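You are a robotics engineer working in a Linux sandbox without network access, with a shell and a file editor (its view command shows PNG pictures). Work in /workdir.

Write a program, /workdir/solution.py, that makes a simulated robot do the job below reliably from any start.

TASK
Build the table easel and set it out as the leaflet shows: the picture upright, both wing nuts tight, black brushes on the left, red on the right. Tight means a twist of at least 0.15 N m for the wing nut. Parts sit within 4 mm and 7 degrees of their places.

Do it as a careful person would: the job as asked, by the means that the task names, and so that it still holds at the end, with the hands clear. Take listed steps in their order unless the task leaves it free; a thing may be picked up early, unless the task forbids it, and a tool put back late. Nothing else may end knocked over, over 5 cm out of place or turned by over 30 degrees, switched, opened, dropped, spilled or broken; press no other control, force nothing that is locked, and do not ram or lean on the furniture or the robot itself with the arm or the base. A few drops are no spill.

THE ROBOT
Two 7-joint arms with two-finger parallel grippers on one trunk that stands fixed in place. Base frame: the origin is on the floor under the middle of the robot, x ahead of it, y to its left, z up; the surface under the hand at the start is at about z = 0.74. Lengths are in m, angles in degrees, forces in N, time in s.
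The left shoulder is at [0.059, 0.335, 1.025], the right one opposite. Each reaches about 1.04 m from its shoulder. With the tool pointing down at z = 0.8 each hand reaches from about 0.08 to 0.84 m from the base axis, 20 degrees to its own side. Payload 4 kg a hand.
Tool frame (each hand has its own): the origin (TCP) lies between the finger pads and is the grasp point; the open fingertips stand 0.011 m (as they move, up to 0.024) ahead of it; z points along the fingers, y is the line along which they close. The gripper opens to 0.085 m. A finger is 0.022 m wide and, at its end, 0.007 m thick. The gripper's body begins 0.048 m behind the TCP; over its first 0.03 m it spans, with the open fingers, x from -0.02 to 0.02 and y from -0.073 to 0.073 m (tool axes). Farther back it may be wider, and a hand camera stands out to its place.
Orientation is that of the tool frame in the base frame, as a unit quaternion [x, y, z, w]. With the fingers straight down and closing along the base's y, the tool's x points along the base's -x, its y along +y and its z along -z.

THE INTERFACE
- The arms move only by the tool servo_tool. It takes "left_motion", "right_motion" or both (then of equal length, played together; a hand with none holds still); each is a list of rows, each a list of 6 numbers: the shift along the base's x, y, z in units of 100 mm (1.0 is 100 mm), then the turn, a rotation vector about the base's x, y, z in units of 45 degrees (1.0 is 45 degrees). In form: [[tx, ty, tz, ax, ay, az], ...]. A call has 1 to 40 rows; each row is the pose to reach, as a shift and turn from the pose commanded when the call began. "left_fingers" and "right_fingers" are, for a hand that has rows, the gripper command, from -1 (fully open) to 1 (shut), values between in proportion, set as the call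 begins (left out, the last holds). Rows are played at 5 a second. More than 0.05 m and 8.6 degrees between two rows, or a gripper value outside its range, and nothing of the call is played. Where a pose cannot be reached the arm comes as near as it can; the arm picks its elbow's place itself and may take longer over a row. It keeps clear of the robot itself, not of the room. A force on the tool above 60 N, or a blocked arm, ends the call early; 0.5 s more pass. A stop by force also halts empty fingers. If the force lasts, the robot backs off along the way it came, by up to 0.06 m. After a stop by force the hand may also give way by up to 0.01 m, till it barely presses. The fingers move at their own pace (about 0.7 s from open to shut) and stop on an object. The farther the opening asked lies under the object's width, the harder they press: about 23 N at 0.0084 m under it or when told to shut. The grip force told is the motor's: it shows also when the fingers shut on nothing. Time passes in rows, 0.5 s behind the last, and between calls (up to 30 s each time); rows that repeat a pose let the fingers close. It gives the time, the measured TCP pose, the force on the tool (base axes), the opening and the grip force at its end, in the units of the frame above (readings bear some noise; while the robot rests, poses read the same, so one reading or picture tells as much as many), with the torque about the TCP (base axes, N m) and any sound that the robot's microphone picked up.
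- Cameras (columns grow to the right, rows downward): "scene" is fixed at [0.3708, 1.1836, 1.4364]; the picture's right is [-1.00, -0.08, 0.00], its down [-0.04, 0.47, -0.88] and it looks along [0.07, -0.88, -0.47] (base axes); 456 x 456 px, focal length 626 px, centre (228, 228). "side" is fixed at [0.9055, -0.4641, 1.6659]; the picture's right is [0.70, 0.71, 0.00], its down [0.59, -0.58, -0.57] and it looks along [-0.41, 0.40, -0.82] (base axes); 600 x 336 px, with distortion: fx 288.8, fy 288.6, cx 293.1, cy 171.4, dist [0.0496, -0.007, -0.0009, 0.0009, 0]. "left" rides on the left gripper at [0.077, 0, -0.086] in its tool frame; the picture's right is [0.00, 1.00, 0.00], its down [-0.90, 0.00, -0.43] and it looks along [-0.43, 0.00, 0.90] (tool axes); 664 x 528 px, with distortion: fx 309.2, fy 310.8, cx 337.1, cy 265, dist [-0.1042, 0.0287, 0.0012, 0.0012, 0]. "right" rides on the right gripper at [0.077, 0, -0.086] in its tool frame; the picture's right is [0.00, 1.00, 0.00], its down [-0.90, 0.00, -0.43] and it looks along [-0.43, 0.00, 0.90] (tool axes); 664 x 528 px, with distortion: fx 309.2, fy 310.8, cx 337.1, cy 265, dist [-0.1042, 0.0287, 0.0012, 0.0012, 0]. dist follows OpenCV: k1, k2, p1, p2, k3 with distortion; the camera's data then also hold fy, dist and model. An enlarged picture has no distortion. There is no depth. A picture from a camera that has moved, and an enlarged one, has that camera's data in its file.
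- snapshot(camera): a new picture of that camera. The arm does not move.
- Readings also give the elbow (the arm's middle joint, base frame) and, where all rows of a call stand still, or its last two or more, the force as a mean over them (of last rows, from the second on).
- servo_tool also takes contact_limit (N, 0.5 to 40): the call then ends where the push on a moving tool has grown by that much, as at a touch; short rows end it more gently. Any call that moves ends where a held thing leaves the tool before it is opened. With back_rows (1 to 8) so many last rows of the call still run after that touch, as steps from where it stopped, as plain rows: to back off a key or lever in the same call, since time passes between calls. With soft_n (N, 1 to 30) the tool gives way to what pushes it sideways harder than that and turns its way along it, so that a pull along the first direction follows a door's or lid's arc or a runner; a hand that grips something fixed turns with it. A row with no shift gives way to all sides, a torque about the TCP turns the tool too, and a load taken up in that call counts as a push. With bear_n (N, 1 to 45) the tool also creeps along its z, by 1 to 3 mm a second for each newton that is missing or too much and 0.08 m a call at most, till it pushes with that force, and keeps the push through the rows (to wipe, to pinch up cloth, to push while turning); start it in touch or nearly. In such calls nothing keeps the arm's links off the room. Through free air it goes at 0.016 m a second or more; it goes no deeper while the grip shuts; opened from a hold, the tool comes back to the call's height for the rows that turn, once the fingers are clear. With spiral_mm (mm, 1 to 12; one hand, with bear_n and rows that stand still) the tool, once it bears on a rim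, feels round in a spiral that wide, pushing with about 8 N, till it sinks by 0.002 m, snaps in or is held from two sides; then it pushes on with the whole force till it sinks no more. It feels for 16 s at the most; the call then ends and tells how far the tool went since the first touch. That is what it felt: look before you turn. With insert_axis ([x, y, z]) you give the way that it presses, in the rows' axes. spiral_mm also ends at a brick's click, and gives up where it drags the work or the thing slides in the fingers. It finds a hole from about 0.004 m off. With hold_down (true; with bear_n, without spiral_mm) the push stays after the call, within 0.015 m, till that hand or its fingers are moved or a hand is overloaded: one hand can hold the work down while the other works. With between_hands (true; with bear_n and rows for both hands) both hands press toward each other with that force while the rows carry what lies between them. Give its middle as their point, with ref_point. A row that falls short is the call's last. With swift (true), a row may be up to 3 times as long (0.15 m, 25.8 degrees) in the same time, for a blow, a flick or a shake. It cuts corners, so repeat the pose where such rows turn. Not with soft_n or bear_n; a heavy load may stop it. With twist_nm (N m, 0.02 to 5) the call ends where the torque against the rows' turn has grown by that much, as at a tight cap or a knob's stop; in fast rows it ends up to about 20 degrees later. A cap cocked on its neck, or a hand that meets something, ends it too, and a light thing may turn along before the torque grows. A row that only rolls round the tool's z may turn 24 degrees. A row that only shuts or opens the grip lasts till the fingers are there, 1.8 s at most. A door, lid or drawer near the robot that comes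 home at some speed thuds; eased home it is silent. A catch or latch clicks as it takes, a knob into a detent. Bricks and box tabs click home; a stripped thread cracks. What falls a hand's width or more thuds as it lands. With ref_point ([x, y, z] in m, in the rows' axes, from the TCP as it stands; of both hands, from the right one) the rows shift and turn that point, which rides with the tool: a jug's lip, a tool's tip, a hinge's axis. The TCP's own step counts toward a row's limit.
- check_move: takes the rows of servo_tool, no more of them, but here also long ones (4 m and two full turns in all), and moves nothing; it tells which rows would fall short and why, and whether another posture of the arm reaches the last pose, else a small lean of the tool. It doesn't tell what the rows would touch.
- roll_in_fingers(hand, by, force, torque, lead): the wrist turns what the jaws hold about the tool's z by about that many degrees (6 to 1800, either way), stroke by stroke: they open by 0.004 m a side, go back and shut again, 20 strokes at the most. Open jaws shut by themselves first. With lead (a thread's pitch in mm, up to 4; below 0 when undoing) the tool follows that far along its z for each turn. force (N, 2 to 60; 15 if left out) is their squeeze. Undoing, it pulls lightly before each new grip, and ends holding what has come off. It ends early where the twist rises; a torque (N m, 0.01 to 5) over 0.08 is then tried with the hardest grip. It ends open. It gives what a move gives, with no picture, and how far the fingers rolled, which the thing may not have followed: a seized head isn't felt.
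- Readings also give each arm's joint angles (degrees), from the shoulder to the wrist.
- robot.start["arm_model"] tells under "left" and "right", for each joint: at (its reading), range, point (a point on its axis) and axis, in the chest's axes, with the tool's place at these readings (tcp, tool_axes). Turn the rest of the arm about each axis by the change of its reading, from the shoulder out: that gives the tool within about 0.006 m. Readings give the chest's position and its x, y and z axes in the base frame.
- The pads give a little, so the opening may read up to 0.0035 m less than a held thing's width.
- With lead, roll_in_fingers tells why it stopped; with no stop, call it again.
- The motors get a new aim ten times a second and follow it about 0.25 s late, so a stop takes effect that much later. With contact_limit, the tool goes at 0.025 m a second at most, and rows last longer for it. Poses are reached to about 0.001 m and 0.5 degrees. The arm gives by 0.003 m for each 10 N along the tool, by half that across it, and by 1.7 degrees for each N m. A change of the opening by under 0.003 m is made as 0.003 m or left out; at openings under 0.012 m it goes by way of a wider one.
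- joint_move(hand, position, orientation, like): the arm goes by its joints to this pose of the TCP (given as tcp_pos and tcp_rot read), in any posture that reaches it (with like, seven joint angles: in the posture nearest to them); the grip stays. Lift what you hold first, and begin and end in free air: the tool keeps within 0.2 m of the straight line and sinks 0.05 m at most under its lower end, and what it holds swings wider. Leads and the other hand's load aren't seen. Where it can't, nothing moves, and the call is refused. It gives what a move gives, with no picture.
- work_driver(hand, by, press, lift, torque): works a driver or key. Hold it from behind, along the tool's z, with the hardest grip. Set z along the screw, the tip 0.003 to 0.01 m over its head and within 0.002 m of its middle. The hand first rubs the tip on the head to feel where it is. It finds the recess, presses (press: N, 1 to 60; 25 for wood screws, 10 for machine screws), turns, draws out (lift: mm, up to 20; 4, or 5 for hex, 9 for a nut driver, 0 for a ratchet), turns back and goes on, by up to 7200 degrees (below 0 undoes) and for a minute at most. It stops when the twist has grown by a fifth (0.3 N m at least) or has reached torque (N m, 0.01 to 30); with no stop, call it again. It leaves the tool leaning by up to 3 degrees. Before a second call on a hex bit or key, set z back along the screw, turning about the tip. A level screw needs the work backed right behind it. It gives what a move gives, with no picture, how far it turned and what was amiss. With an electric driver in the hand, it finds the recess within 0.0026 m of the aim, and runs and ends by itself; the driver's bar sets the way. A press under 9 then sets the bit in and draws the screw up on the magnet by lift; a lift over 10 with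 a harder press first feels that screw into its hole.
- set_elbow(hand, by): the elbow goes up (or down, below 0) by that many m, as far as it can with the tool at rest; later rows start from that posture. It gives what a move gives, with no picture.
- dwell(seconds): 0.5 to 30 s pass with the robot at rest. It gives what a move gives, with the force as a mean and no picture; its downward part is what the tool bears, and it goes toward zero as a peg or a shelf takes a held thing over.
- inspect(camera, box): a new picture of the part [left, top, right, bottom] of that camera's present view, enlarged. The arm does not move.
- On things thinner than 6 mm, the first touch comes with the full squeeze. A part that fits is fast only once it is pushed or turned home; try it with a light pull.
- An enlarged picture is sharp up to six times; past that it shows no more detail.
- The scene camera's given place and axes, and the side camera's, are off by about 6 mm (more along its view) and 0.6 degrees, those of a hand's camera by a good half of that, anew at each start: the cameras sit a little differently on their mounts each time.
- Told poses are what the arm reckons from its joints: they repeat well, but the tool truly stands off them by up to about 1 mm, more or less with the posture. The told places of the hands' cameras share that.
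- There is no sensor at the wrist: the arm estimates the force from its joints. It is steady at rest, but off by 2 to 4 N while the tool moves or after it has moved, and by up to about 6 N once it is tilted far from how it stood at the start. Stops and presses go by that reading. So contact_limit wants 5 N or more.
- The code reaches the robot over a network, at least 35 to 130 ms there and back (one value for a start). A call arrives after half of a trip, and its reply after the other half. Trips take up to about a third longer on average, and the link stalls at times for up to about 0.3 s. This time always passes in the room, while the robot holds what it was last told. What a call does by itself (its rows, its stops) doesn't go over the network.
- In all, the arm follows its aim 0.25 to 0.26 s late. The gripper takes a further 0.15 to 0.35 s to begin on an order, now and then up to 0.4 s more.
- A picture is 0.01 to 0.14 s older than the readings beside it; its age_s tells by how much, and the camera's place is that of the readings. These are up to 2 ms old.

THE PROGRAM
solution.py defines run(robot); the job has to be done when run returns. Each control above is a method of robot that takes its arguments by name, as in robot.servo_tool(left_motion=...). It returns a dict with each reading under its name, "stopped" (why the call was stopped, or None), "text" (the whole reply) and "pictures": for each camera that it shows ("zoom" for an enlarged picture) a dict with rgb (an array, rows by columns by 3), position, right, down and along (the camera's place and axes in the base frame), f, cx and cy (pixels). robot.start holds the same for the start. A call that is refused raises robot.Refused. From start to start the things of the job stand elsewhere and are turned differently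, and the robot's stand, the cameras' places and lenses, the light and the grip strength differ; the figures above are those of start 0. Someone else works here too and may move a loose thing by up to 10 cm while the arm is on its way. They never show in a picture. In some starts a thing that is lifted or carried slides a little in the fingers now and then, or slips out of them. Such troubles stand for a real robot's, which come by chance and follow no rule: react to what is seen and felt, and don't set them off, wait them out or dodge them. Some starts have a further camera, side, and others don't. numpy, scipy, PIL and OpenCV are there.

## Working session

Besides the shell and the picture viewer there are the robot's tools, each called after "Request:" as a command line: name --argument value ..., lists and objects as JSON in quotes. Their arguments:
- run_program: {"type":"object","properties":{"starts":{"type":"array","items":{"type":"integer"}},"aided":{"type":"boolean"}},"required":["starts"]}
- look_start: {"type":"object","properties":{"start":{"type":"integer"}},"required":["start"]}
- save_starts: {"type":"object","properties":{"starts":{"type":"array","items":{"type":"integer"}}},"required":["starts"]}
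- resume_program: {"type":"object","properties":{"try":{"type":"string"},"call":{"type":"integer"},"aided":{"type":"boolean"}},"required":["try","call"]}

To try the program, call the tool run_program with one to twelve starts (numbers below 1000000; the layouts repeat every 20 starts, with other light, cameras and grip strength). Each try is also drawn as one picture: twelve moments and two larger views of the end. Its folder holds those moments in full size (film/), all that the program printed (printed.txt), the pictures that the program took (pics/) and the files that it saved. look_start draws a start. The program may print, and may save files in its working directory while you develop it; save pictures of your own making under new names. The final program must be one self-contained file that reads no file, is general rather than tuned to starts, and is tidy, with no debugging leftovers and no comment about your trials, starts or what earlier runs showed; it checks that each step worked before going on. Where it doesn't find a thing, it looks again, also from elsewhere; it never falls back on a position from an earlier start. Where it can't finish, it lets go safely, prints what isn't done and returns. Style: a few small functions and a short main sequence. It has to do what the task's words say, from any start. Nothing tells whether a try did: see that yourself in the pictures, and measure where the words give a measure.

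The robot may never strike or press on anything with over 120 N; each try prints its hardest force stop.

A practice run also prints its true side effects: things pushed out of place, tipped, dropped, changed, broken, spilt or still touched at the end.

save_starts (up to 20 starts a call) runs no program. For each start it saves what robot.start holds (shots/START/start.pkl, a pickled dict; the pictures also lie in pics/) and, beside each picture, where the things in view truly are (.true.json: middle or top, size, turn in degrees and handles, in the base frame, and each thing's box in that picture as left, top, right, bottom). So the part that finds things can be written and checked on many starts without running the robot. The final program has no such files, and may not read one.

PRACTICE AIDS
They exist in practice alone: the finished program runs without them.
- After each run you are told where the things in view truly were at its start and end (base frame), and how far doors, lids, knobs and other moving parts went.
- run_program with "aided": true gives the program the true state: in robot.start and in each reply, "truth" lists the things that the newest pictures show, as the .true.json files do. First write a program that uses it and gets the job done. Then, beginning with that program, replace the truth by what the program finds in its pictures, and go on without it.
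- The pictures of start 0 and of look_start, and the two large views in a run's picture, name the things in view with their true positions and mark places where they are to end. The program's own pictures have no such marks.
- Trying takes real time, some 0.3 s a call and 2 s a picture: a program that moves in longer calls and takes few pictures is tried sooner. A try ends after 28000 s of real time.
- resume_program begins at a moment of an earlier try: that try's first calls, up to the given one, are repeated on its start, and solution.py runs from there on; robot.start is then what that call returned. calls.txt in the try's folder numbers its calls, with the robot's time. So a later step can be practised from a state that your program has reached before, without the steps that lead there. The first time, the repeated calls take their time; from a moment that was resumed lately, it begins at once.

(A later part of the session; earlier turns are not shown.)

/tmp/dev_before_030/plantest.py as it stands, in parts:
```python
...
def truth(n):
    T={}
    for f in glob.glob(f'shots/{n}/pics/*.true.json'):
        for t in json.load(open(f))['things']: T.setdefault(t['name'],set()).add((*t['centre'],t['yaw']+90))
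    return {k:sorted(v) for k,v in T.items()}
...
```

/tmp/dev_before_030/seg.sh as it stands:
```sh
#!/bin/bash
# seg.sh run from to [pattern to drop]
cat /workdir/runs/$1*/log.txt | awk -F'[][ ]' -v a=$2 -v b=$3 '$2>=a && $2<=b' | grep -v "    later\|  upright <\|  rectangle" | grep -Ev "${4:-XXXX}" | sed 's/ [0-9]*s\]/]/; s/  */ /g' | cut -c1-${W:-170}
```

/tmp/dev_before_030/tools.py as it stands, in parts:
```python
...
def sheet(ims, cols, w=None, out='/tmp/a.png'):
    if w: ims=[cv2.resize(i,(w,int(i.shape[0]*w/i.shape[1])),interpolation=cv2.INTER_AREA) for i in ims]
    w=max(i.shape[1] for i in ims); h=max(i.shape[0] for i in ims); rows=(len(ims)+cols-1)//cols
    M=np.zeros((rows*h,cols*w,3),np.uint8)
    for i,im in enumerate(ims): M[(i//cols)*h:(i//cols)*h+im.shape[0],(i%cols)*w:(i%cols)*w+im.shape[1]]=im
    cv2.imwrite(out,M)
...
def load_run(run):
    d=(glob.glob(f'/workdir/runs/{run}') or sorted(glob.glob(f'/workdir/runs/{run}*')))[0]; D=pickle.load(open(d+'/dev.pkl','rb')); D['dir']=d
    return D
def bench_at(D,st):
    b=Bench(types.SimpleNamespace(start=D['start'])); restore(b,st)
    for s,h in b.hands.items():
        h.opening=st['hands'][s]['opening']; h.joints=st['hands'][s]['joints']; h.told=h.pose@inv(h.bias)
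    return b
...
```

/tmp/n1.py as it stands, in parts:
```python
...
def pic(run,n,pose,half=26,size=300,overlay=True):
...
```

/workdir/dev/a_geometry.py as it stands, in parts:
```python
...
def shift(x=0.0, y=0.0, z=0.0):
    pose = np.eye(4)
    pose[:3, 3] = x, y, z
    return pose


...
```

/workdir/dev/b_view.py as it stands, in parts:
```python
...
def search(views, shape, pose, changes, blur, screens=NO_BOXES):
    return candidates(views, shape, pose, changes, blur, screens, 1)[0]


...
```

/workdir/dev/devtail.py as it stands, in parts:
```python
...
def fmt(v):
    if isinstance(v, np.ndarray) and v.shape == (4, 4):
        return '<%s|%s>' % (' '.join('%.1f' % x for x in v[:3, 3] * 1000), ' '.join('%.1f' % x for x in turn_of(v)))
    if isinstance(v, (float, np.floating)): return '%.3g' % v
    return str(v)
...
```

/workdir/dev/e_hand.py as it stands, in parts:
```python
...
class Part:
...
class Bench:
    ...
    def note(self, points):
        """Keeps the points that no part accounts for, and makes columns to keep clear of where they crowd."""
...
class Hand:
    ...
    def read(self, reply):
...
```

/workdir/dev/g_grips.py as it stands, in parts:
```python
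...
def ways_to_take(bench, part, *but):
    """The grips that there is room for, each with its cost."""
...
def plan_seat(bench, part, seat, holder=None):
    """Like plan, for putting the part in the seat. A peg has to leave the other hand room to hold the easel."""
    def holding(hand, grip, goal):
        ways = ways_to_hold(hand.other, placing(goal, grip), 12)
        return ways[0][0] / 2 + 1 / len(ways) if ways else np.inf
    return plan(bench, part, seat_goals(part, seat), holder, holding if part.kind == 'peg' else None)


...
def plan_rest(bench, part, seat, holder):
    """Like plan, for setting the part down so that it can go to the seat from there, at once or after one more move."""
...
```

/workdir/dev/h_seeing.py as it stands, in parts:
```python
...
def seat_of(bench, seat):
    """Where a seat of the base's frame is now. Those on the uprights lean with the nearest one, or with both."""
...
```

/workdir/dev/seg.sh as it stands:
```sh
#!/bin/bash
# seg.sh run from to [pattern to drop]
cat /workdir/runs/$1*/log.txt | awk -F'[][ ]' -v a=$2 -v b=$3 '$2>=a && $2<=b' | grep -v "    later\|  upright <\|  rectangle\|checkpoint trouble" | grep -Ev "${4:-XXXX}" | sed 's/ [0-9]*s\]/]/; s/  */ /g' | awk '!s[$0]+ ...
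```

View /tmp/a.png

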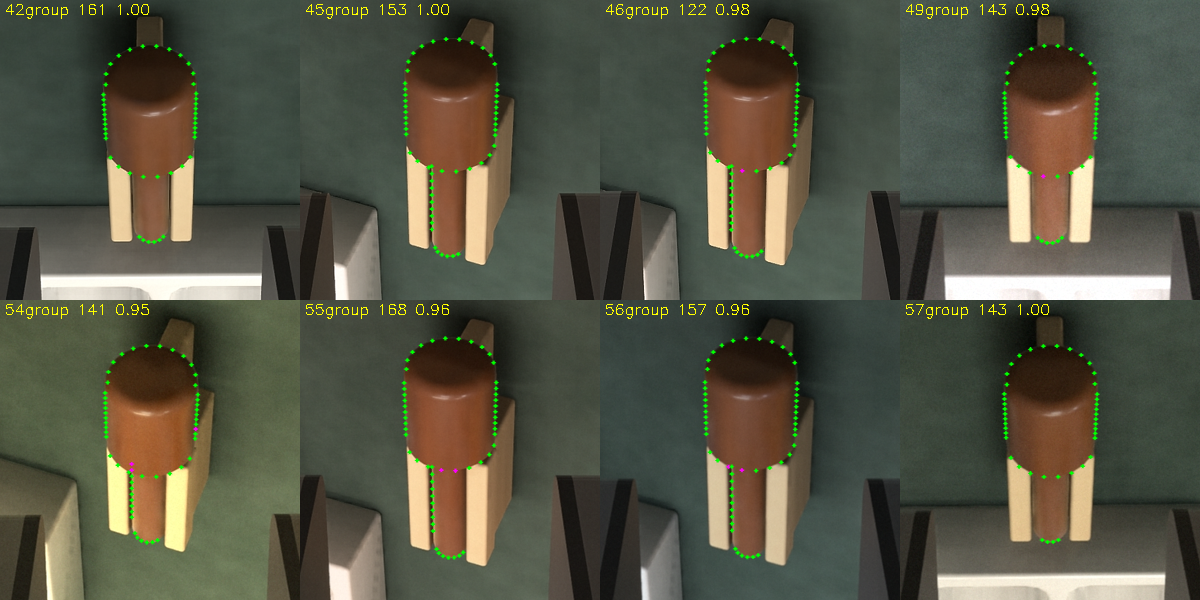

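```bash
cd /workdir; dev/seg.sh 032_start56 205 235 "group|held" | head -20; cat dev/offsim.py; ls shots | head -30; python3 - <<'E'
import json,glob
for s in (16,):
    f=glob.glob(f'/workdir/shots/{s}/pics/*scene*.true.json') or glob.glob(f'/workdir/shots/{s}/*true*'); print(f)
    j=json.load(open(f[0])); 
    for t in (j if isinstance(j,list) else j.get('things',j)): print({k:t[k] for k in t if k in('name','middle','top','turn')})
E
```

```text
[212] shove 1.37 28.3 [-0.53 -0.14 -2.51] [-1.12 -0.52 -5.46]
[220] seated peg <0.4 0.9 0.1|-0.0 0.1 0.3> 0.8
[220] === checkpoint done peg
[220] plan peg inf 0
[220] plan push inf
[220] TROUBLE peg the peg is not where it was
[224] plan peg inf 0
[224] plan push inf
[224] TROUBLE peg the peg is not where it was
[227] plan peg inf 0
[227] plan push inf
[227] TROUBLE peg the peg is not where it was
[230] plan peg inf 0
[230] plan push inf
[230] TROUBLE peg the peg is not where it was
[233] plan peg inf 0
[233] plan push inf
[233] TROUBLE peg the peg is not where it was
# offline kinematic run of the whole job: offsim.py [-v] n..
import sys; A=sys.argv[1:]; __name__='x'
exec(open('/workdir/dev/plantest.py').read()); exec(open('/workdir/dev/fake.py').read())
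SEED=int(os.environ.get('SEED',0)); NUTS=pickle.load(open('/workdir/dev/nuts.pkl','rb')) if os.path.exists('/workdir/dev/nuts.pkl') else {}
Hand.look=_look; checkpoint=lambda *a:0; LOG=[]
def trace(*a):
    LOG.append(a)
    if '-v' in A and a[0] in ('plan','TROUBLE','hold','short','stroke'): print('  ',*map(fmt,a))
refine=lambda views,shape,pose,*a,**k:(pose,1.0); relocate=refine
see_stud=lambda *a:0; see_nut=lambda *a:90
_press=press_peg_home
def press_peg_home(*a):
    OUT.append('hold %s%.1f'%[l for l in LOG if l[0]=='hold'][-1][1:3]+'%+.0f'%([l for l in LOG if l[0]=='hold'][-1][3]*100))
    try: _press(*a)
    except Lost: pass
def tighten(fork): OUT.append('fork %s%.0f'%(fork.hand.side[0],np.linalg.norm(fork.lean))); return True
PLACES={0:[(.405,-.238),(.487,-.478)],1:[(.32,-.215),(.37,-.42)],2:[(.475,-.347),(.415,-.545)],5:[(.33,-.275),(.275,-.213)],6:[(.44,-.497),(.32,-.397)],12:[(.455,-.64),(.24,-.372)],16:[(.2,-.263),(.205,-.367)],17:[(.455,-.21),(.435,-.453)]}
View.__init__.__defaults__; _take=take
def take(hand,part,grip,then):
    _f=hand.fingers
    def f(o):
        if o==0: R.width[hand.side]=grip.width
        _f(o)
    hand.fingers=f
    try: _take(hand,part,grip,then)
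    finally: del hand.fingers
    OUT.append('%s %s%.1f'%(part.kind[:3],hand.side[0],[l for l in LOG if l[0]=='plan' and len(l)>5 and l[5] is grip.pose][-1][2]))
_drive=Hand.drive
def drive(self,*a):
    gap=self.gap_finder(); g=[]; R.watch=lambda s,T:g.append(gap(T)); _drive(self,*a); R.watch=None
    if min(g)<0.002: OUT.append('[gap %.0f]'%(min(g)*1000))
Hand.drive=drive
def world(n):
    b=make(n); T=truth(n); bar=T['easel clamp bar'][0]; rng=np.random.default_rng(n+SEED)
    if n in (1,5,6,17): b.all('clamp bar')[0].pose=shift(*bar[:2],.74+.005*(n==6))@rz(bar[3])@RESTS['clamp bar'][0]
    for p,c in zip(b.all('brush'),('black','red','black','red')): p.colour=c
    t=b.all('small tray')[0].pose
    def lie(xy):
        for k in range(200):
            q=np.array([*xy,0])+rng.normal(0,.0002*k,3)*(1,1,0); P=shift(q[0],q[1],b.floor(q[None])[0])@rz(rng.uniform(0,360))@RESTS['nut'][rng.integers(1,4)]
            if clearance(moved(P,.003*Z)@SHAPES['nut'].boxes,b.screens())>.001: return P
    for P in NUTS.get(n,{}).get('nuts') or [lie(xy) for xy in PLACES.get(n,[carry(t,(-.12,.04,0))[:2],carry(t,(-.06,-.17,0))[:2]])]: b.parts.append(Part('nut',P))
    return b.parts,NUTS.get(n,{}).get('clutter',NO_BOXES)
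if 'lib' not in A:
  for n in [int(a) for a in A if a[0]!='-']:
    R=Fake(n); b=Bench(R); b.parts,b.clutter=world(n); OUT=[]; t=time.time()
    for h in b.hands.values(): h.park()
    for kind,colour,seat in STEPS:
        k=len(LOG); skip=any(a[1:] in ('nuts','pegs') for a in A) and '-'+kind+'s' not in A
        try: ok=not skip and not do_step(b,kind,colour,seat)
        except Trouble as e: ok=False
        OUT+=['T:'+str(l[2])[:30] for l in LOG[k:] if l[0]=='TROUBLE'][:2]
        if not ok:
            OUT+=[kind+' FAIL']*(not skip); p=[p for p in b.all(kind) if p.seat is None and p.colour==colour][0]; p.pose=seat_of(b,seat); p.seat=seat; p.fast=True
            for h in b.hands.values(): h.load=None
    print(n,'cpu %.0f sim %.0f swing %.0f calls %d'%(time.time()-t,R.t,R.swing,R.n),' '.join(OUT),flush=True)
0
1
10
11
12
13
14
15
16
17
18
19
2
3
4
5
6
7
8
9
['/workdir/shots/16/pics/000_scene.true.json']
{'name': 'easel base'}
{'name': 'easel upright'}
{'name': 'ledge peg'}
{'name': 'steel washer'}
{'name': 'blue water pot'}
{'name': 'easel upright'}
{'name': 'ledge peg'}
{'name': 'steel washer'}
{'name': 'blue water pot'}
{'name': 'easel ledge'}
{'name': 'painted landscape block'}
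{'name': 'easel clamp bar'}
{'name': 'easel head rail'}
{'name': 'four well china palette'}
{'name': 'black mop paintbrush'}
{'name': 'black mop paintbrush'}
```

```bash
cd /workdir; cat dev/plantest.py | head -28; cat > /tmp/t56.py <<'E'
import sys; __name__='x'
exec(open('/workdir/dev/plantest.py').read())
D=load_run('032_start56'); b=bench_at(D,D['states'][220]); T=truth(16)
print(T['blue water pot'], fmt(b.all('small tray')[0].pose), [fmt(p.pose) for p in b.all('peg')])
for x in T['blue water pot']:
    b.parts.append(Part('pot',shift(x[0],x[1],x[2]-0.021)))
b.note(b.strays)
peg=[p for p in b.all('peg') if p.seat is None][0]
print(len(ways_to_take(b,peg))); plan_seat(b,peg,seat_of(b,STEPS[3][2])); plan_rest(b,peg,seat_of(b,STEPS[3][2]),None)
E
python3 /tmp/t56.py 2>&1 | tail; python3 dev/show.py 032_start56 2 600 all 224 157; ls runs/032_start56 | head
```

```text
exec(open('dev/tools.py').read())
def truth(n):
    T={}
    for f in glob.glob(f'shots/{n}/pics/*.true.json'):
        for t in json.load(open(f))['things']: T.setdefault(t['name'],set()).add((*t['centre'],t['yaw']+90))
    return {k:sorted(v) for k,v in T.items()}
def make(n):
    S=pickle.load(open(f'shots/{n}/start.pkl','rb')); b=Bench(types.SimpleNamespace(start=S)); T=truth(n)
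    P=lambda k,i=0: shift(*T[k][i][:2],.74)@rz(T[k][i][3])
    b.parts.append(Part('base',P('easel base')))
    for kind,k in (('wood tray','easel ledge'),('small tray','four well china palette')):
        b.parts+=[Part(kind,P(k))]+[Part(nm,P(k)@pl) for nm,pl in PACKED[kind]]
    for i in (0,1): b.parts.append(Part('pot',shift(*T['blue water pot'][i][:2],T['blue water pot'][i][2]-.021)))
    return b
SEATS=[('upright',0,FOOT@at(0,-60)),('upright',1,FOOT@at(0,60)),('peg',0,FOOT@at(-9,60,50)),('peg',1,FOOT@at(-9,-60,50)),('ledge',0,FOOT@at(-7,0,57)),('picture',0,FOOT@at(-15.5,0,73)),('clamp bar',0,FOOT@at(-7,0,178)),('head rail',0,FOOT@at(0,0,205)),('washer',0,FOOT@at(0,60,215)),('washer',1,FOOT@at(0,-60,215)),('palette',0,at(-64.2,0,18.4)),('pot',0,at(-62.2,112.2,18.4)),('pot',1,at(-62.2,-112.2,18.4)),('brush',0,at(72,128.2,18.4)),('brush',2,at(18,128.2,18.4)),('brush',1,at(72,-128.2,18.4)),('brush',3,at(18,-128.2,18.4))]
def desc(T):
    z=T[:3,2]; return 't%.0f>%.0f c%.0f'%(np.degrees(np.arccos(-z[2])),np.degrees(np.arctan2(-z[1],-z[0])),yaw_of(T@ry(180)))
if __name__=='__main__':
  for n in map(int,sys.argv[1:]):
    b=make(n); out=[]; log=[]; trace=lambda *a: log.append(a); t=time.time()
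    for kind,i,seat in SEATS:
        p=b.all(kind)[i]; S=b.base.pose@seat
        try:
            h,g,tn=plan(b,p,S); goal=S@tn; poses=stations(p,g,goal); q,c=h.chain.best_posture(poses,h.joints); h.joints=h.chain.track(q,path_through(poses,.1,20))[0][0]
            out.append('%s %s %.1f %s/%s'%(kind[:4],h.side[0],log[-1][2],desc(p.pose@g.pose),desc(goal@g.pose)))
        except Trouble: out.append(kind[:4]+' FAIL'); goal=S
        p.pose=S
    print(n,'%.0fs'%(time.time()-t),' | '.join(out))
[(0.283, -0.361, 0.767, -10.0), (0.553, -0.504, 0.761, 176.0)] <390.2 -339.5 740.0|-0.0 -0.0 0.2> ['<450.8 31.4 816.4|-0.8 12.2 6.6>']
Traceback (most recent call last):
  File "/tmp/t56.py", line 8, in <module>
    peg=[p for p in b.all('peg') if p.seat is None][0]
        ~~~~~~~~~~~~~~~~~~~~~~~~~~~~~~~~~~~~~~~~~~~^^^
IndexError: list index out of range
calls.txt
dev.pkl
film
film.png
log.txt
pics
printed.txt
solution.py
```

View /tmp/a.png

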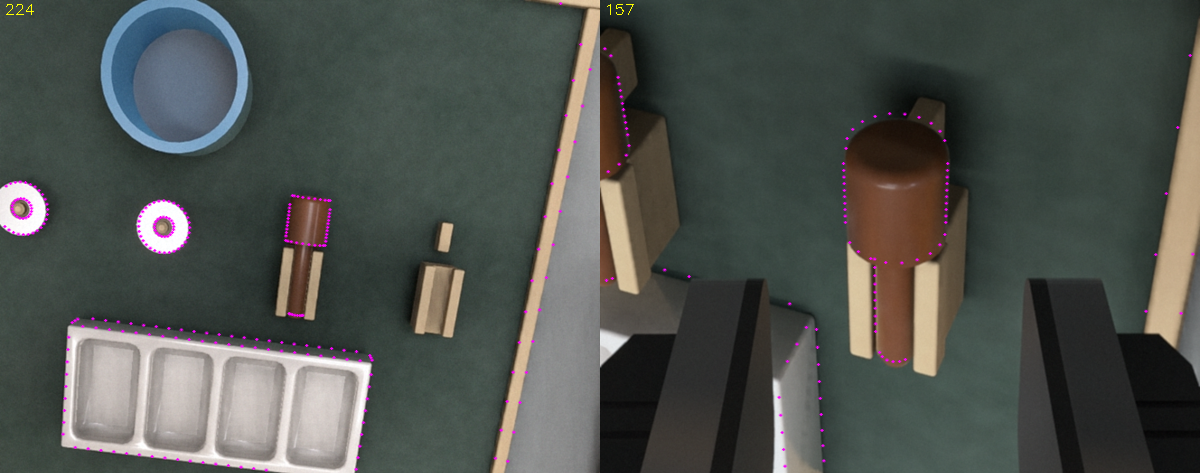

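```bash
cd /workdir; for s in 42 45 49 54 55; do echo == $s; awk '/done washer/{c++} c>=2' runs/032_start$s/log.txt | awk '/done nut/{d++} d<2' | grep -E "\] (floor|gripped|plan nut|TROUBLE|SLID|=== checkpoint (set|done|hover))" | grep -v "plan nut inf" | sed 's/ [0-9]*s\]/]/; s/  */ /g; s/=== checkpoint //; s/TROUBLE nut the nut is not where it was/LOST/; s/\(right\|left\) <\([^>]*\)>.*/\1 \2/' | cut -c1-75 | head -48 | paste -sd';' ; done
```

```text
== 42
[502] done washer;[507] plan nut 4.18 1 right 0.0 -7.4 28.4|-105.4 -105.4 -36.3;[515] gripped 14.5 14 [-0.2 -0.6 -0.6];[521] hover nut;[713] done nut;[718] plan nut 5.07 26 right -20.1 -0.7 17.9|-139.9 -2.4 -111.5;[729] gripped 31.9 32 [2.6 0.7 1.1];[737] set down nut;[737] plan nut 5.51 4 right 0.0 -4.7 29.1|-111.6 -111.6 -27.8;[744] LOST;[752] plan nut 6.03 6 right 0.0 -4.7 29.1|-111.6 -111.6 -27.8;[755] LOST;[763] plan nut 6.5 4 right 0.0 -4.7 29.1|-111.6 -111.6 -27.8;[772] gripped 14.5 14 [ 1.1 -1.3 2.3];[776] SLID;[776] TROUBLE nut the arm cannot reach there;[777] plan nut 5.77 26 right -0.1 -2.1 22.0|-116.2 -116.3 -21.0;[783] set down nut;[783] plan nut 3.54 5 right 0.0 7.4 28.4|105.4 -105.4 36.3;[797] gripped 14.5 14 [ 0.3 -1.1 -0.5];[803] hover nut;[822] TROUBLE nut the nut did not catch its thread;[823] LOST;[946] LOST;[1169] LOST;[1172] LOST;[1175] LOST;[1178] LOST;[1181] LOST;[1184] LOST;[1187] LOST;[1190] LOST;[1193] LOST
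== 45
[504] done washer;[509] plan nut 8.03 30 right -16.0 4.9 13.9|114.4 -18.3 122.2;[522] floor 4 [-0. 0.74 -0.73] [-0.7 -0.4 8.3];[524] gripped 31.2 32 [1.2 0.2 2.5];[532] set down nut;[532] plan nut 2.19 4 right 0.0 -3.3 29.1|-116.4 -116.4 -20.5;[542] gripped 14.4 14 [-0.2 -0.5 -0.9];[548] hover nut;[748] done nut;[753] plan nut 15.3 74 right -20.2 -10.9 13.4|20.3 111.2 69.7;[759] gripped 13.6 26.1 [-1.2 0.5 0.7];[768] set down nut;[768] plan nut 6.55 26 right -17.8 -6.1 12.6|-17.4 103.9 13.3;[778] floor 4 [-0.92 1.68 1.31] [-2.1 -0.3 12.8];[780] gripped 15.6 32 [ 1.1 -3.1 16.3];[781] LOST;[829] plan nut 2.26 2 right 0.0 3.8 28.3|122.0 -122.0 10.7;[835] gripped 0 14 [-0.8 -0.1 0.3];[836] LOST;[884] plan nut 3.15 26 right 0.0 -3.8 28.3|-122.0 -122.0 -10.7;[892] gripped 14.4 14 [-0.2 -0.1 -0.3];[898] hover nut
== 49
[476] done washer;[481] plan nut 11.8 26 right -18.1 5.8 16.4|97.6 -16.3 133.3;[489] floor 4 [ 0.42 -0.56 -1.09] [-0.7 -0.7 4.8];[491] gripped 31.2 32 [ 2.4 -0.8 1.8];[499] set down nut;[499] plan nut 6.21 26 right -17.8 6.1 12.6|132.5 -22.2 101.7;[505] floor 4 [ 1.65 0.35 -0.7 ] [ 3. -1. 5.8];[507] gripped 31.6 32 [1.8 0. 2.4];[515] set down nut;[515] plan nut 5.78 1 left 0.0 -7.4 28.4|-105.4 -105.4 -36.3;[523] gripped 14.4 14 [0.3 1.3 0.7];[529] hover nut;[738] done nut;[752] plan nut 13.4 26 right -21.0 -4.0 10.0|27.2 82.6 46.2;[758] gripped 16.8 27.7 [0.9 0.8 1.6];[760] SLID;[761] LOST;[986] LOST;[1033] LOST;[1088] plan nut 16.8 101 right -19.2 -0.7 -1.3|-57.5 33.2 -109.7;[1095] gripped 9.2 25.7 [ 1. -2.3 11.1];[1103] set down nut;[1103] plan nut 8.67 14 right -21.1 -0.0 5.0|-122.8 0.0 -131.6;[1106] LOST;[1114] plan nut 6.02 26 right -17.3 5.5 13.7|131.5 -20.9 105.1;[1125] floor 4 [ 0.41 1.05 -0.54] [-0.4 -0.7 8.1];[1127] gripped 13.2 32 [2.6 0.8 6.8];[1128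] LOST;[1153] plan nut 16.5 101 right -19.4 -0.3 -1.9|30.8 48.6 55.8;[1159] gripped 10 25.4 [0.1 0.7 9.3];[1163] SLID;[1171] set down nut;[1171] plan nut 8.77 14 right -21.1 -0.0 5.0|-122.8 0.0 -131.6;[1174] LOST;[1182] plan nut 5.47 22 right -17.4 -5.5 12.8|-129.9 -21.2 -107.3;[1188] floor 4 [ 0.43 -0.37 -0.06] [-1.1 0. 11.1];[1190] gripped 3.6 32 [ 1. -0.4 2.1];[1191] LOST;[1235] plan nut 4.87 2 right 0.0 4.7 29.1|111.6 -111.6 27.8;[1252] gripped 14.4 14 [1.5 0.9 1.3];[1258] hover nut
== 54
[737] done washer;[747] plan nut 6.45 26 right -18.9 5.9 15.7|142.7 -23.5 93.2;[755] floor 4 [ 0.38 0.8 -0.99] [-3.3 -0.1 8.2];[757] gripped 31.7 32 [-3.3 1.3 1.8];[759] SLID;[765] set down nut;[765] plan nut 3.49 26 left 0.0 3.8 28.3|122.0 -122.0 10.7;[773] gripped 14.3 14 [ 0.5 -0.8 1.3];[779] hover nut;[1040] done nut;[1054] plan nut 5.72 26 right -20.8 1.0 15.3|2.5 100.3 -1.7;[1062] gripped 31.9 32 [-2.4 1.7 0.7];[1070] set down nut;[1070] plan nut 2.44 4 right 0.0 -3.3 29.1|-116.4 -116.4 -20.5;[1082] gripped 14.3 14 [-0.7 1.2 0.2];[1088] hover nut
== 55
[494] done washer;[507] plan nut 6.52 26 right -22.0 -0.5 18.0|-153.2 -1.9 -93.2;[519] gripped 32 32 [0.3 0.7 1.4];[527] set down nut;[527] plan nut 1.87 11 right 0.0 -3.8 28.3|-122.0 -122.0 -10.7;[533] gripped 14.5 14 [-0.6 0.4 2. ];[536] LOST;[624] LOST;[703] LOST;[711] LOST;[767] LOST;[775] LOST;[783] LOST;[791] LOST;[799] LOST;[807] LOST;[815] LOST;[867] LOST;[893] plan nut 16.3 101 right -22.9 3.2 11.1|-59.3 92.0 -85.6;[899] gripped 9.2 19 [0.1 1.2 5.8];[901] SLID;[912] set down nut;[912] plan nut 5.47 20 right -17.8 6.1 12.6|132.5 -22.2 101.7;[920] LOST;[928] plan nut 7.19 30 right -18.1 -6.0 10.9|-129.9 -21.9 -106.5;[936] floor 4 [ 0.14 -0.19 -0.81] [ 0.5 -0.6 6. ];[938] gripped 31.3 32 [0.2 0.4 3.1];[946] set down nut;[946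] plan nut 2.77 21 right 0.0 -3.3 29.1|-116.4 -116.4 -20.5;[961] gripped 14.5 14 [-0.3 0.5 2.2];[967] hover nut
```

```bash
cd /workdir; cat > /tmp/n6.py <<'E'
__name__='x'; exec(open('/tmp/n1.py').read())
ims=[]
for run,n in [('032_start45',774),('032_start49',1122),('032_start49',1185),('032_start49',502),('032_start49',755),('032_start45',756),('032_start49',1091),('032_start55',896)]: ims+=pic(run,n,None,half=40)[1:]
sheet(ims,4)
E
python3 /tmp/n6.py; dev/seg.sh 032_start49 1182 1191 "recognise"; sed -n 1183,1192p runs/032_start49/calls.txt | cut -c1-200
```

```text
[1182] plan nut inf 0
[1182] plan nut 5.47 22 right <-17.4 -5.5 12.8|-129.9 -21.2 -107.3> <473.5 -216.0 746.0|0.0 0.0 90.0>
[1185] group nut 1 inf <0.6 0.1 -0.4|-0.0 -0.1 0.1> 0.848
[1187] creep 0.196 None [1.5 1.5 2.9]
[1188] floor 4 [ 0.43 -0.37 -0.06] [-1.1 0. 11.1]
[1190] gripped 3.6 32 [ 1. -0.4 2.1]
[1191] TROUBLE nut the nut is not where it was
1183 2197.6 s servo_tool
1184 2199.6 s servo_tool
1185 2199.7 s inspect
1186 2202.3 s servo_tool
1187 2204.5 s servo_tool
1188 2206.3 s servo_tool
1189 2207.2 s servo_tool
1190 2208.4 s servo_tool
1191 2210.2 s servo_tool
1192 2211.0 s servo_tool
```

View /tmp/a.png

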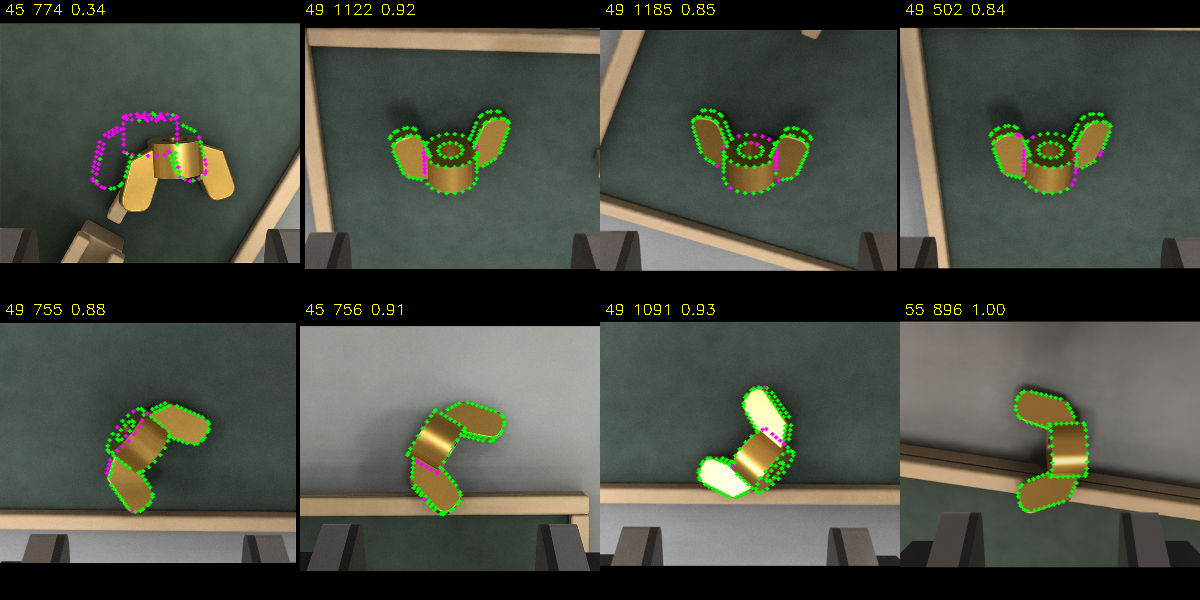

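```bash
cd /workdir; cat > /tmp/h.py <<'E'
exec(open('/workdir/dev/tools.py').read())
for d in sorted(glob.glob('runs/03[02]_start*')):
    log=open(d+'/log.txt').read(); ns=[int(x) for x in re.findall(r'\[(\d+) \d+s\] === checkpoint done nut',log)]
    if not ns: continue
    D=load_run(d[5:]); b=bench_at(D,D['states'][ns[-1]])
    print(d[5:],[fmt(inv(seat_of(b,p.seat))@p.pose)[:16] for p in b.all('nut') if p.seat is not None], len(re.findall('] stroke',log)), re.findall(r'tighten (\w+ \S+ \[[^]]*\] \S+ \S+)',log))
E
python3 /tmp/h.py | sed 's/  */ /g' | cut -c1-420; grep -h -A0 "screw\|nut" runs/032_start45/printed.txt | head
```

```text
030_start32 ['<1.4 1.7 -1.3|0.', '<0.3 -0.4 0.8|1.'] 24 ['True 83.4 [0.37 0.61 0.67] 14.3 14.3', 'True 34.5 [0.39 0.5 0.57] 14.3 13.5']
030_start38 ['<4.4 -4.2 -0.8|0', '<1.2 -0.2 -0.3|0'] 27 ['True 39 [0.3 0.48 0.51] 14.3 15', 'False 55.1 [-0.06 0.07 0.13] 11.9 4.4', 'False 85 [0.7 0.83 0.08] 11.2 4.8', 'True 28.5 [0.19 0.39 0.67] 14.3 16']
030_start41 ['<0.0 2.0 -0.4|0.', '<0.6 -0.5 -0.4|-'] 25 ['False 54.4 [0.19 0.1 0.07] 14.5 14.5', 'True 49 [0.28 0.42 0.49] 14.9 14.9', 'True 49.2 [0.35 0.45 0.43] 14.9 13.9']
032_start42 ['<-1.1 -1.9 -0.7|'] 13 ['True 29.3 [0.2 0.54 0.68] 14.5 14.1']
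032_start45 ['<3.0 -1.4 -0.1|0', '<-0.0 1.3 -0.4|-'] 26 ['False 55 [-0.02 -0.02 0.05] 14.8 14.4', 'True 34 [0.24 0.43 0.55] 14.4 14', 'True 69.2 [0.36 0.43 0.52] 14.4 14']
032_start49 ['<3.5 -1.8 -0.1|-', '<0.4 0.2 -0.8|0.'] 28 ['False 55 [0.12 0.12 0.05] 4.4 0', 'True 33.7 [0.38 0.55 0.59] 14.4 15.6', 'False 85.2 [0.29 0.38 0.26] 5.2 0', 'True 38.6 [0.39 0.55 0.57] 14.4 16.8']
032_start54 ['<1.5 0.3 -3.1|0.', '<1.3 1.2 -0.9|-0'] 29 ['False 54.7 [-0.01 0.06 0.13] 14.3 13.2', 'False 54.7 [ 0.02 -0.04 -0.06] 14.1 13.2', 'False 69.5 [0.21 0.14 0.12] 14.3 13.6', 'True 28.6 [0.19 0.32 0.78] 14.3 14.1', 'True 28.7 [0.18 0.53 0.69] 14.3 15.2']
```

```bash
cd /workdir; dev/seg.sh 032_start54 384 470 "  group|lined|aside" | cut -c1-120 | head -75
```

```text
[384] peck 1
[385] * servo_tool stopped in row 11 (left hand): TOUCH
[385] creep 10.4 stop [0.7 0.5 0.5]
[386] * servo_tool stopped in row 8 (left hand): TOUCH
[386] creep 10.4 stop [ 1.2 -0.1 0. ]
[387] * servo_tool stopped in row 7 (left hand): TOUCH
[387] creep 10.3 stop [ 1.3 -0.2 1.4]
[387] feed 26.3 <0.8 0.0 26.3|-0.1 0.3 0.4>
[388] held clamp bar <0.1 0.1 0.4|-0.1 -0.9 0.1> 0.851
[392] peck 2
[393] * servo_tool stopped in row 22 (left hand): TOUCH
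[393] creep 4.57 stop [0.9 0.4 0.9]
[394] * servo_tool stopped in row 9 (left hand): TOUCH
[394] creep 4.64 stop [ 0.2 -0.2 0. ]
[395] * servo_tool stopped in row 8 (left hand): TOUCH
[395] creep 4.56 stop [ 0.4 -0.2 0.5]
[395] feed 20.6 <0.3 -0.2 20.5|0.1 -0.3 -0.2>
[396] held clamp bar <0.7 0.1 -0.1|-0.0 -6.5 0.2> 0.932
[396] SLID
[401] held clamp bar <0.5 -0.1 0.7|-0.0 -0.5 0.0> 0.878
[407] peck 3
[408] * servo_tool stopped in row 13 (left hand): TOUCH
[408] creep 10.4 stop [ 1.6 -0.8 0.7]
[409] * servo_tool stopped in row 8 (left hand): TOUCH
[409] creep 10.4 stop [ 0.8 -0.8 0.9]
[410] * servo_tool stopped in row 8 (left hand): TOUCH
[410] creep 10.4 stop [ 0.9 -1.4 0.8]
[410] feed 26.4 <0.6 -0.1 26.4|-0.1 0.2 -0.4>
[411] held clamp bar <0.1 -0.1 0.7|-0.1 -1.0 0.2> 0.905
[413] peck 4
[414] * servo_tool stopped in row 12 (left hand): TOUCH
[414] creep 10.3 stop [ 0.5 -1.4 1.3]
[415] * servo_tool stopped in row 8 (left hand): TOUCH
[415] creep 10.3 stop [ 0.4 -0.6 -0.1]
[416] * servo_tool stopped in row 8 (left hand): TOUCH
[416] creep 10.4 stop [ 0.5 -0.5 0.7]
[416] feed 26.4 <0.4 -0.9 26.4|-0.2 0.2 -0.1>
[417] held clamp bar <0.0 -0.1 0.6|-0.1 -1.5 0.2> 0.932
[419] peck 5
[420] * servo_tool stopped in row 10 (left hand): TOUCH
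[420] creep 10.5 stop [1.7 0. 0.3]
[421] * servo_tool stopped in row 7 (left hand): TOUCH
[421] creep 10.3 stop [ 1.4 -0.4 0.7]
[422] * servo_tool stopped in row 9 (left hand): TOUCH
[422] creep 10.2 stop [ 1.8 -1.2 0.3]
[422] feed 26.2 <-0.2 0.0 26.2|-0.2 -0.1 -0.2>
[423] held clamp bar <0.1 -0.1 0.6|-0.1 -1.8 0.2> 0.865
[428] held clamp bar <0.1 -0.1 0.4|-0.1 -1.0 0.1> 0.757
[433] peck 6
[434] * servo_tool stopped in row 13 (left hand): TOUCH
[434] creep 9.57 stop [1.6 0.4 0.4]
[435] * servo_tool stopped in row 7 (left hand): TOUCH
[435] creep 9.84 stop [ 1.5 -0.3 0.5]
[436] * servo_tool stopped in row 7 (left hand): TOUCH
[436] creep 9.76 stop [ 0.9 -0.5 1. ]
[436] feed 25.8 <0.1 -0.3 25.8|0.0 0.0 -0.2>
[437] held clamp bar <0.1 -0.1 0.6|-0.1 -1.0 0.2> 0.932
[441] peck 7
[442] * servo_tool stopped in row 15 (left hand): TOUCH
[442] creep 8.08 stop [-0.6 -0.8 -0.3]
[443] * servo_tool stopped in row 13 (left hand): TOUCH
[443] creep 3.61 stop [0.6 0. 1.4]
[444] creep 3 None [1.4 0.5 4.9]
[444] feed 19 <0.3 -0.6 19.0|-0.0 -0.3 -0.0>
[445] held clamp bar <0.5 -0.1 0.6|-0.1 -6.7 0.2> 0.905
[445] SLID
[448] peck 8
[449] * servo_tool stopped in row 14 (left hand): TOUCH
[449] creep 9.17 stop [1.7 0.2 0.7]
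[450] * servo_tool stopped in row 8 (left hand): TOUCH
[450] creep 9.05 stop [0.4 0.3 1. ]
[451] * servo_tool stopped in row 8 (left hand): TOUCH
[451] creep 9.01 stop [0.4 0.2 0.6]
[451] feed 25 <0.2 -0.5 25.0|0.1 -0.1 0.0>
[452] held clamp bar <0.1 -0.0 -0.0|-0.0 0.1 0.0> 0.905
```

```bash
cd /workdir; awk -F'[][ ]' '$2>=366 && $2<=670' runs/032_start54/log.txt | grep -E "upright <|peck|feed|SLID|TROUBLE|plan [ch]|lined|checkpoint|gripped" | sed 's/ [0-9]*s\]/]/; s/  */ /g' | cut -c1-100 | awk '{printf "%s%s",$0,(/peck/?" ":"\n")}' | head -110
```

```text
[367] upright <0.0 0.0 -0.0|0.2 1.1 0.3> 0
[367] upright <-0.0 -0.0 -0.0|0.3 1.1 0.3> 0.74
[368] === checkpoint hover clamp bar
[373] upright <-0.0 -0.0 -0.0|-1.6 -0.6 0.3> 0.417
[373] upright <-0.0 0.0 -0.0|0.3 1.0 0.4> 0.837
[375] lined <-3.3 2.5 -0.3|-1.0 -0.8 2.8>
[378] peck 0 [381] feed 26.9 <-0.7 0.3 26.9|-0.1 0.1 0.2>
[384] peck 1 [387] feed 26.3 <0.8 0.0 26.3|-0.1 0.3 0.4>
[392] peck 2 [395] feed 20.6 <0.3 -0.2 20.5|0.1 -0.3 -0.2>
[396] SLID
[402] upright <0.0 -0.0 0.0|-1.6 -0.6 0.3> 0
[402] upright <-0.1 -0.2 -0.0|0.2 1.1 0.3> 0.867
[404] lined <0.2 2.0 -0.5|-0.6 -0.0 -0.1>
[407] peck 3 [410] feed 26.4 <0.6 -0.1 26.4|-0.1 0.2 -0.4>
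[413] peck 4 [416] feed 26.4 <0.4 -0.9 26.4|-0.2 0.2 -0.1>
[419] peck 5 [422] feed 26.2 <-0.2 0.0 26.2|-0.2 -0.1 -0.2>
[429] upright <0.1 -0.0 0.0|-1.5 -0.2 0.3> 0.5
[429] upright <-0.2 -0.2 -0.0|0.2 1.1 0.2> 0.917
[431] lined <0.1 -1.7 1.0|0.6 0.2 -0.6>
[433] peck 6 [436] feed 25.8 <0.1 -0.3 25.8|0.0 0.0 -0.2>
[441] peck 7 [444] feed 19 <0.3 -0.6 19.0|-0.0 -0.3 -0.0>
[445] SLID
[448] peck 8 [451] feed 25 <0.2 -0.5 25.0|0.1 -0.1 0.0>
[458] upright <-0.0 0.0 -0.0|-1.5 -0.1 0.3> 0
[458] upright <-0.2 -0.2 -0.0|0.2 1.1 0.2> 0.902
[460] lined <-0.0 0.4 -0.4|-0.1 0.0 0.1>
[461] peck 9 [464] feed 25.6 <-0.1 -0.5 25.6|0.1 0.0 -0.0>
[469] peck 10 [473] feed 19.2 <-0.2 -0.3 19.2|-0.2 -0.1 0.1>
[474] SLID
[478] peck 11 [482] feed 20.5 <0.0 -0.3 20.6|-0.1 -0.3 0.0>
[483] SLID
[489] upright <0.0 -0.0 0.0|-1.5 -0.1 0.3> 0
[489] upright <-0.1 -0.1 -0.0|0.2 1.0 0.3> 0.862
[491] lined <0.5 3.0 -0.4|-0.1 -0.1 -0.4>
[494] peck 12 [497] feed 26.1 <-0.4 0.3 26.1|-0.1 -0.1 0.1>
[502] peck 13 [505] feed 25.9 <0.3 0.0 25.9|0.0 -0.1 0.0>
[510] peck 14 [513] feed 25.9 <-0.5 0.5 25.9|-0.1 -0.2 -0.1>
[520] upright <0.0 -0.0 0.0|-1.5 -0.1 0.3> 0
[520] upright <-0.1 -0.1 -0.0|0.2 1.0 0.3> 0.898
[522] lined <1.4 -3.6 -1.1|0.4 0.4 -0.6>
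[524] peck 15 [527] feed 27.1 <0.1 0.2 27.1|-0.2 -0.0 -0.0>
[530] peck 16 [531] feed 15.5 <0.3 -0.6 15.5|0.2 0.1 0.0>
[533] feed 4.83 <0.3 0.3 4.7|0.4 0.2 0.2>
[536] feed 4.67 <-0.1 0.6 4.6|0.3 0.1 0.2>
[539] upright <-0.1 -0.0 0.0|-1.0 -0.2 0.3> 0.87
[539] upright <-0.0 0.1 -0.0|-0.4 0.9 0.3> 0.667
[539] === checkpoint done clamp bar
[539] plan head rail 1.06 3 left <0.0 6.3 22.2|116.4 -116.4 20.5> <0.0 0.0 0.0|0.0 0.0 0.0>
[547] gripped 24 24 [ 0.6 -0.3 1.5]
[552] upright <-0.0 0.0 0.0|-1.0 -0.2 0.3> 0
[552] upright <-0.0 -0.0 0.0|-0.4 0.9 0.3> 0.652
[553] === checkpoint hover head rail
[558] upright <0.0 -0.0 0.0|-1.0 -0.2 0.3> 0
[558] upright <-0.1 0.1 0.0|-0.4 0.7 0.3> 0.761
[560] lined <-1.4 -0.2 -0.2|-0.2 -0.1 1.3>
[563] peck 0 [564] feed 11.7 <-0.2 -0.1 11.7|0.3 0.0 -0.0>
[565] SLID
[569] peck 1 [571] feed 13.4 <0.6 -0.0 13.4|0.2 -0.2 0.0>
[576] peck 2 [577] feed 12.7 <0.0 -0.1 12.6|0.2 -0.1 -0.1>
[579] feed 8.28 <-0.1 -0.2 8.3|-0.3 -0.0 -0.3>
[580] SLID
[583] feed 10.4 <0.6 -0.6 10.5|-0.3 -0.4 0.1>
[584] SLID
[587] feed 11.6 <0.4 -0.5 11.7|-0.2 -0.2 -0.2>
[588] SLID
[590] feed 13.3 <1.0 0.6 13.3|-0.1 0.2 -0.1>
[591] SLID
[593] feed 19.5 <0.3 -0.1 19.3|0.5 -0.3 -0.0>
[596] feed 20.4 <-0.0 -0.1 20.4|-0.3 0.2 0.1>
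[599] feed 20.1 <0.0 -0.2 20.1|0.0 0.1 -0.3>
[601] TROUBLE head rail the head rail stuck on its way
[601] === checkpoint trouble
[603] plan head rail inf 0
[603] plan head rail 5.61 7 left <0.0 13.5 9.3|89.3 -88.9 54.0> <446.0 409.9 746.0|0.0 0.0 0.0>
[607] feed 0.749 <0.0 -0.2 1.0|-0.4 0.0 -0.1>
[609] === checkpoint set down head rail
[609] plan head rail 1 5 left <0.0 2.0 27.7|116.4 -116.4 20.5> <0.0 0.0 0.0|0.0 0.0 0.0>
[617] gripped 24 24 [0.7 0.1 0.7]
[622] upright <0.0 0.0 0.0|-1.0 -0.2 0.3> 0
[622] upright <-0.0 0.0 0.0|-0.4 0.7 0.3> 0.717
[623] === checkpoint hover head rail
[628] upright <0.0 0.0 0.0|-1.0 -0.2 0.3> 0
[628] upright <-0.1 0.0 0.1|-0.4 0.7 0.4> 0.724
[630] lined <0.4 0.0 -0.4|0.1 0.1 -0.0>
[633] peck 0 [634] feed 11.7 <0.3 -0.0 11.7|0.1 -0.3 0.0>
[635] SLID
[639] peck 1 [640] feed 11.6 <0.0 -0.8 11.6|-0.1 -0.3 0.1>
[641] SLID
[645] peck 2 [647] feed 12.3 <0.5 -0.1 12.3|0.2 -0.1 -0.1>
[648] SLID
[654] upright <-0.0 0.0 0.0|-1.0 -0.2 0.3> 0
[654] upright <-0.0 0.0 0.0|-0.3 0.7 0.3> 0.867
[656] lined <0.1 -0.3 0.4|-0.1 -0.1 -0.6>
[659] peck 3 [660] feed 10.4 <0.5 0.1 10.4|0.2 -0.0 0.2>
[662] feed 3.56 <0.1 0.2 3.6|-0.1 -0.0 0.1>
[665] feed -1.33 <-0.1 -0.1 -1.3|-0.3 0.2 -0.4>
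[668] === checkpoint done head rail
```

```bash
cd /workdir; cat > /tmp/pk.py <<'E'
import re,glob,sys,collections
S=collections.defaultdict(list)
for d in sorted(sum([glob.glob('/workdir/runs/%s*/log.txt'%a) for a in sys.argv[1:]],[])):
    n=0
    for l in open(d):
        if '] peck ' in l: n+=1
        m=re.search(r'checkpoint done (.*)',l)
        if m and n: S[m[1]].append(n); n=0
for k,v in S.items(): print(k,' '.join(map(str,v)))
E
python3 /tmp/pk.py 028 029 030 032; python3 - <<'E'
import re,glob
for d in sorted(glob.glob('/workdir/runs/03[02]*/log.txt')):
    L=open(d).read().split('\n'); out=[]
    for kind in ('ledge','clamp bar','head rail'):
        i=[k for k,l in enumerate(L) if l.endswith('hover '+kind)]
        if not i: continue
        j=[k for k in range(i[0],len(L)) if '] lined' in L[k]][0]
        u=[re.search(r'\|(\S+) (\S+) \S+> (\S+)',l).groups() for l in L[:j] if '  upright <' in l][-2:]
        out.append('%s sp%+.1f dx%+.1f (%s %s)'%(kind[:5],(float(u[0][0])-float(u[1][0]))*3.6,(float(u[0][1])-float(u[1][1]))*3.6,u[0][2],u[1][2]))
    print(d[14:25],' | '.join(out))
E
```

```text
upright 1 1 1 1 1 1 1 2 2 1 2 1 1 1 1 1 1 1 1 1 1 1 2 1 1 1
peg 1 1 1 1 1 1 1 1 1 1 1 1 1 1 1 1 1 1 1 1 1 1 1 1
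ledge 1 1 1 1 1 1 1 1 1 1
picture 1 1 1 1 1 1 1 1 1 1
clamp bar 1 1 1 1 1 1 1 17 1
head rail 7 1 1 2 1 1 1 7 1
washer 1 4 1 3 1 1 1 1 1 1 1 1 1 1 1 1 1 1
nut 1 1 2 1 1 1 1 1 1 1 1 1 1
palette 1 1 1 1 1 1
pot 1 1 1 1 1 1 1 1 1 1 1 1
brush 1 1 1 1 1 16 1 1 1 1 1 1 1 1 1 1 1 1
030_start32 ledge sp+0.4 dx-0.4 (0.893 0.729) | clamp sp-1.4 dx+0.0 (0.863 0.761) | head  sp+5.8 dx-0.4 (0.826 0)
030_start34 ledge sp-0.4 dx-0.4 (0.792 0.784) | clamp sp+0.0 dx+0.4 (0 0.838) | head  sp+0.0 dx-0.4 (0.657 0.926)
030_start38 ledge sp+0.4 dx-0.4 (0.938 0.892) | clamp sp+0.4 dx-0.4 (0.971 0.908) | head  sp-0.4 dx-0.4 (0.606 0.947)
030_start41 ledge sp-1.1 dx+0.0 (0.864 0.908) | clamp sp+0.4 dx-0.4 (0.898 0) | head  sp-2.9 dx+0.4 (0.676 0.889)
032_start42 ledge sp+0.4 dx+0.4 (0.9 0.836) | clamp sp-0.4 dx-0.4 (0.891 0.78) | head  sp-0.4 dx+1.1 (0.891 0.83)
032_start45 ledge sp-0.4 dx+0.4 (0.89 0.903) | clamp sp+0.0 dx+0.4 (0.855 1) | head  sp-0.4 dx+0.0 (0.734 0.925)
032_start46 
032_start49 ledge sp+2.2 dx-0.7 (0.929 0.763) | clamp sp-0.4 dx+0.0 (0.976 0.898) | head  sp-1.4 dx-1.4 (0.692 0.841)
032_start53 
032_start54 ledge sp+1.1 dx-0.4 (0.754 0.866) | clamp sp-6.8 dx-5.8 (0.417 0.837) | head  sp-2.2 dx-3.2 (0 0.761)
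032_start55 ledge sp+0.0 dx+0.4 (0.869 0.744) | clamp sp+0.0 dx+1.1 (0.874 0.756) | head  sp+0.0 dx+0.7 (0.925 0.74)
032_start56 
032_start57 ledge sp+2.5 dx+0.0 (0.818 0.844)
032_start59 
```

```bash
cd /workdir; python3 - <<'E'
exec(open('/workdir/dev/tools.py').read())
D=load_run('032_start54'); print([l['n'] for l in D['looks'] if 360<l['n']<376 or 536<l['n']<561])
E
python3 dev/show.py 032_start54 3 440 all 367 370 373 539 555 558
```

```text
[364, 366, 367, 370, 372, 373, 539, 542, 549, 551, 552, 555, 557, 558]
```

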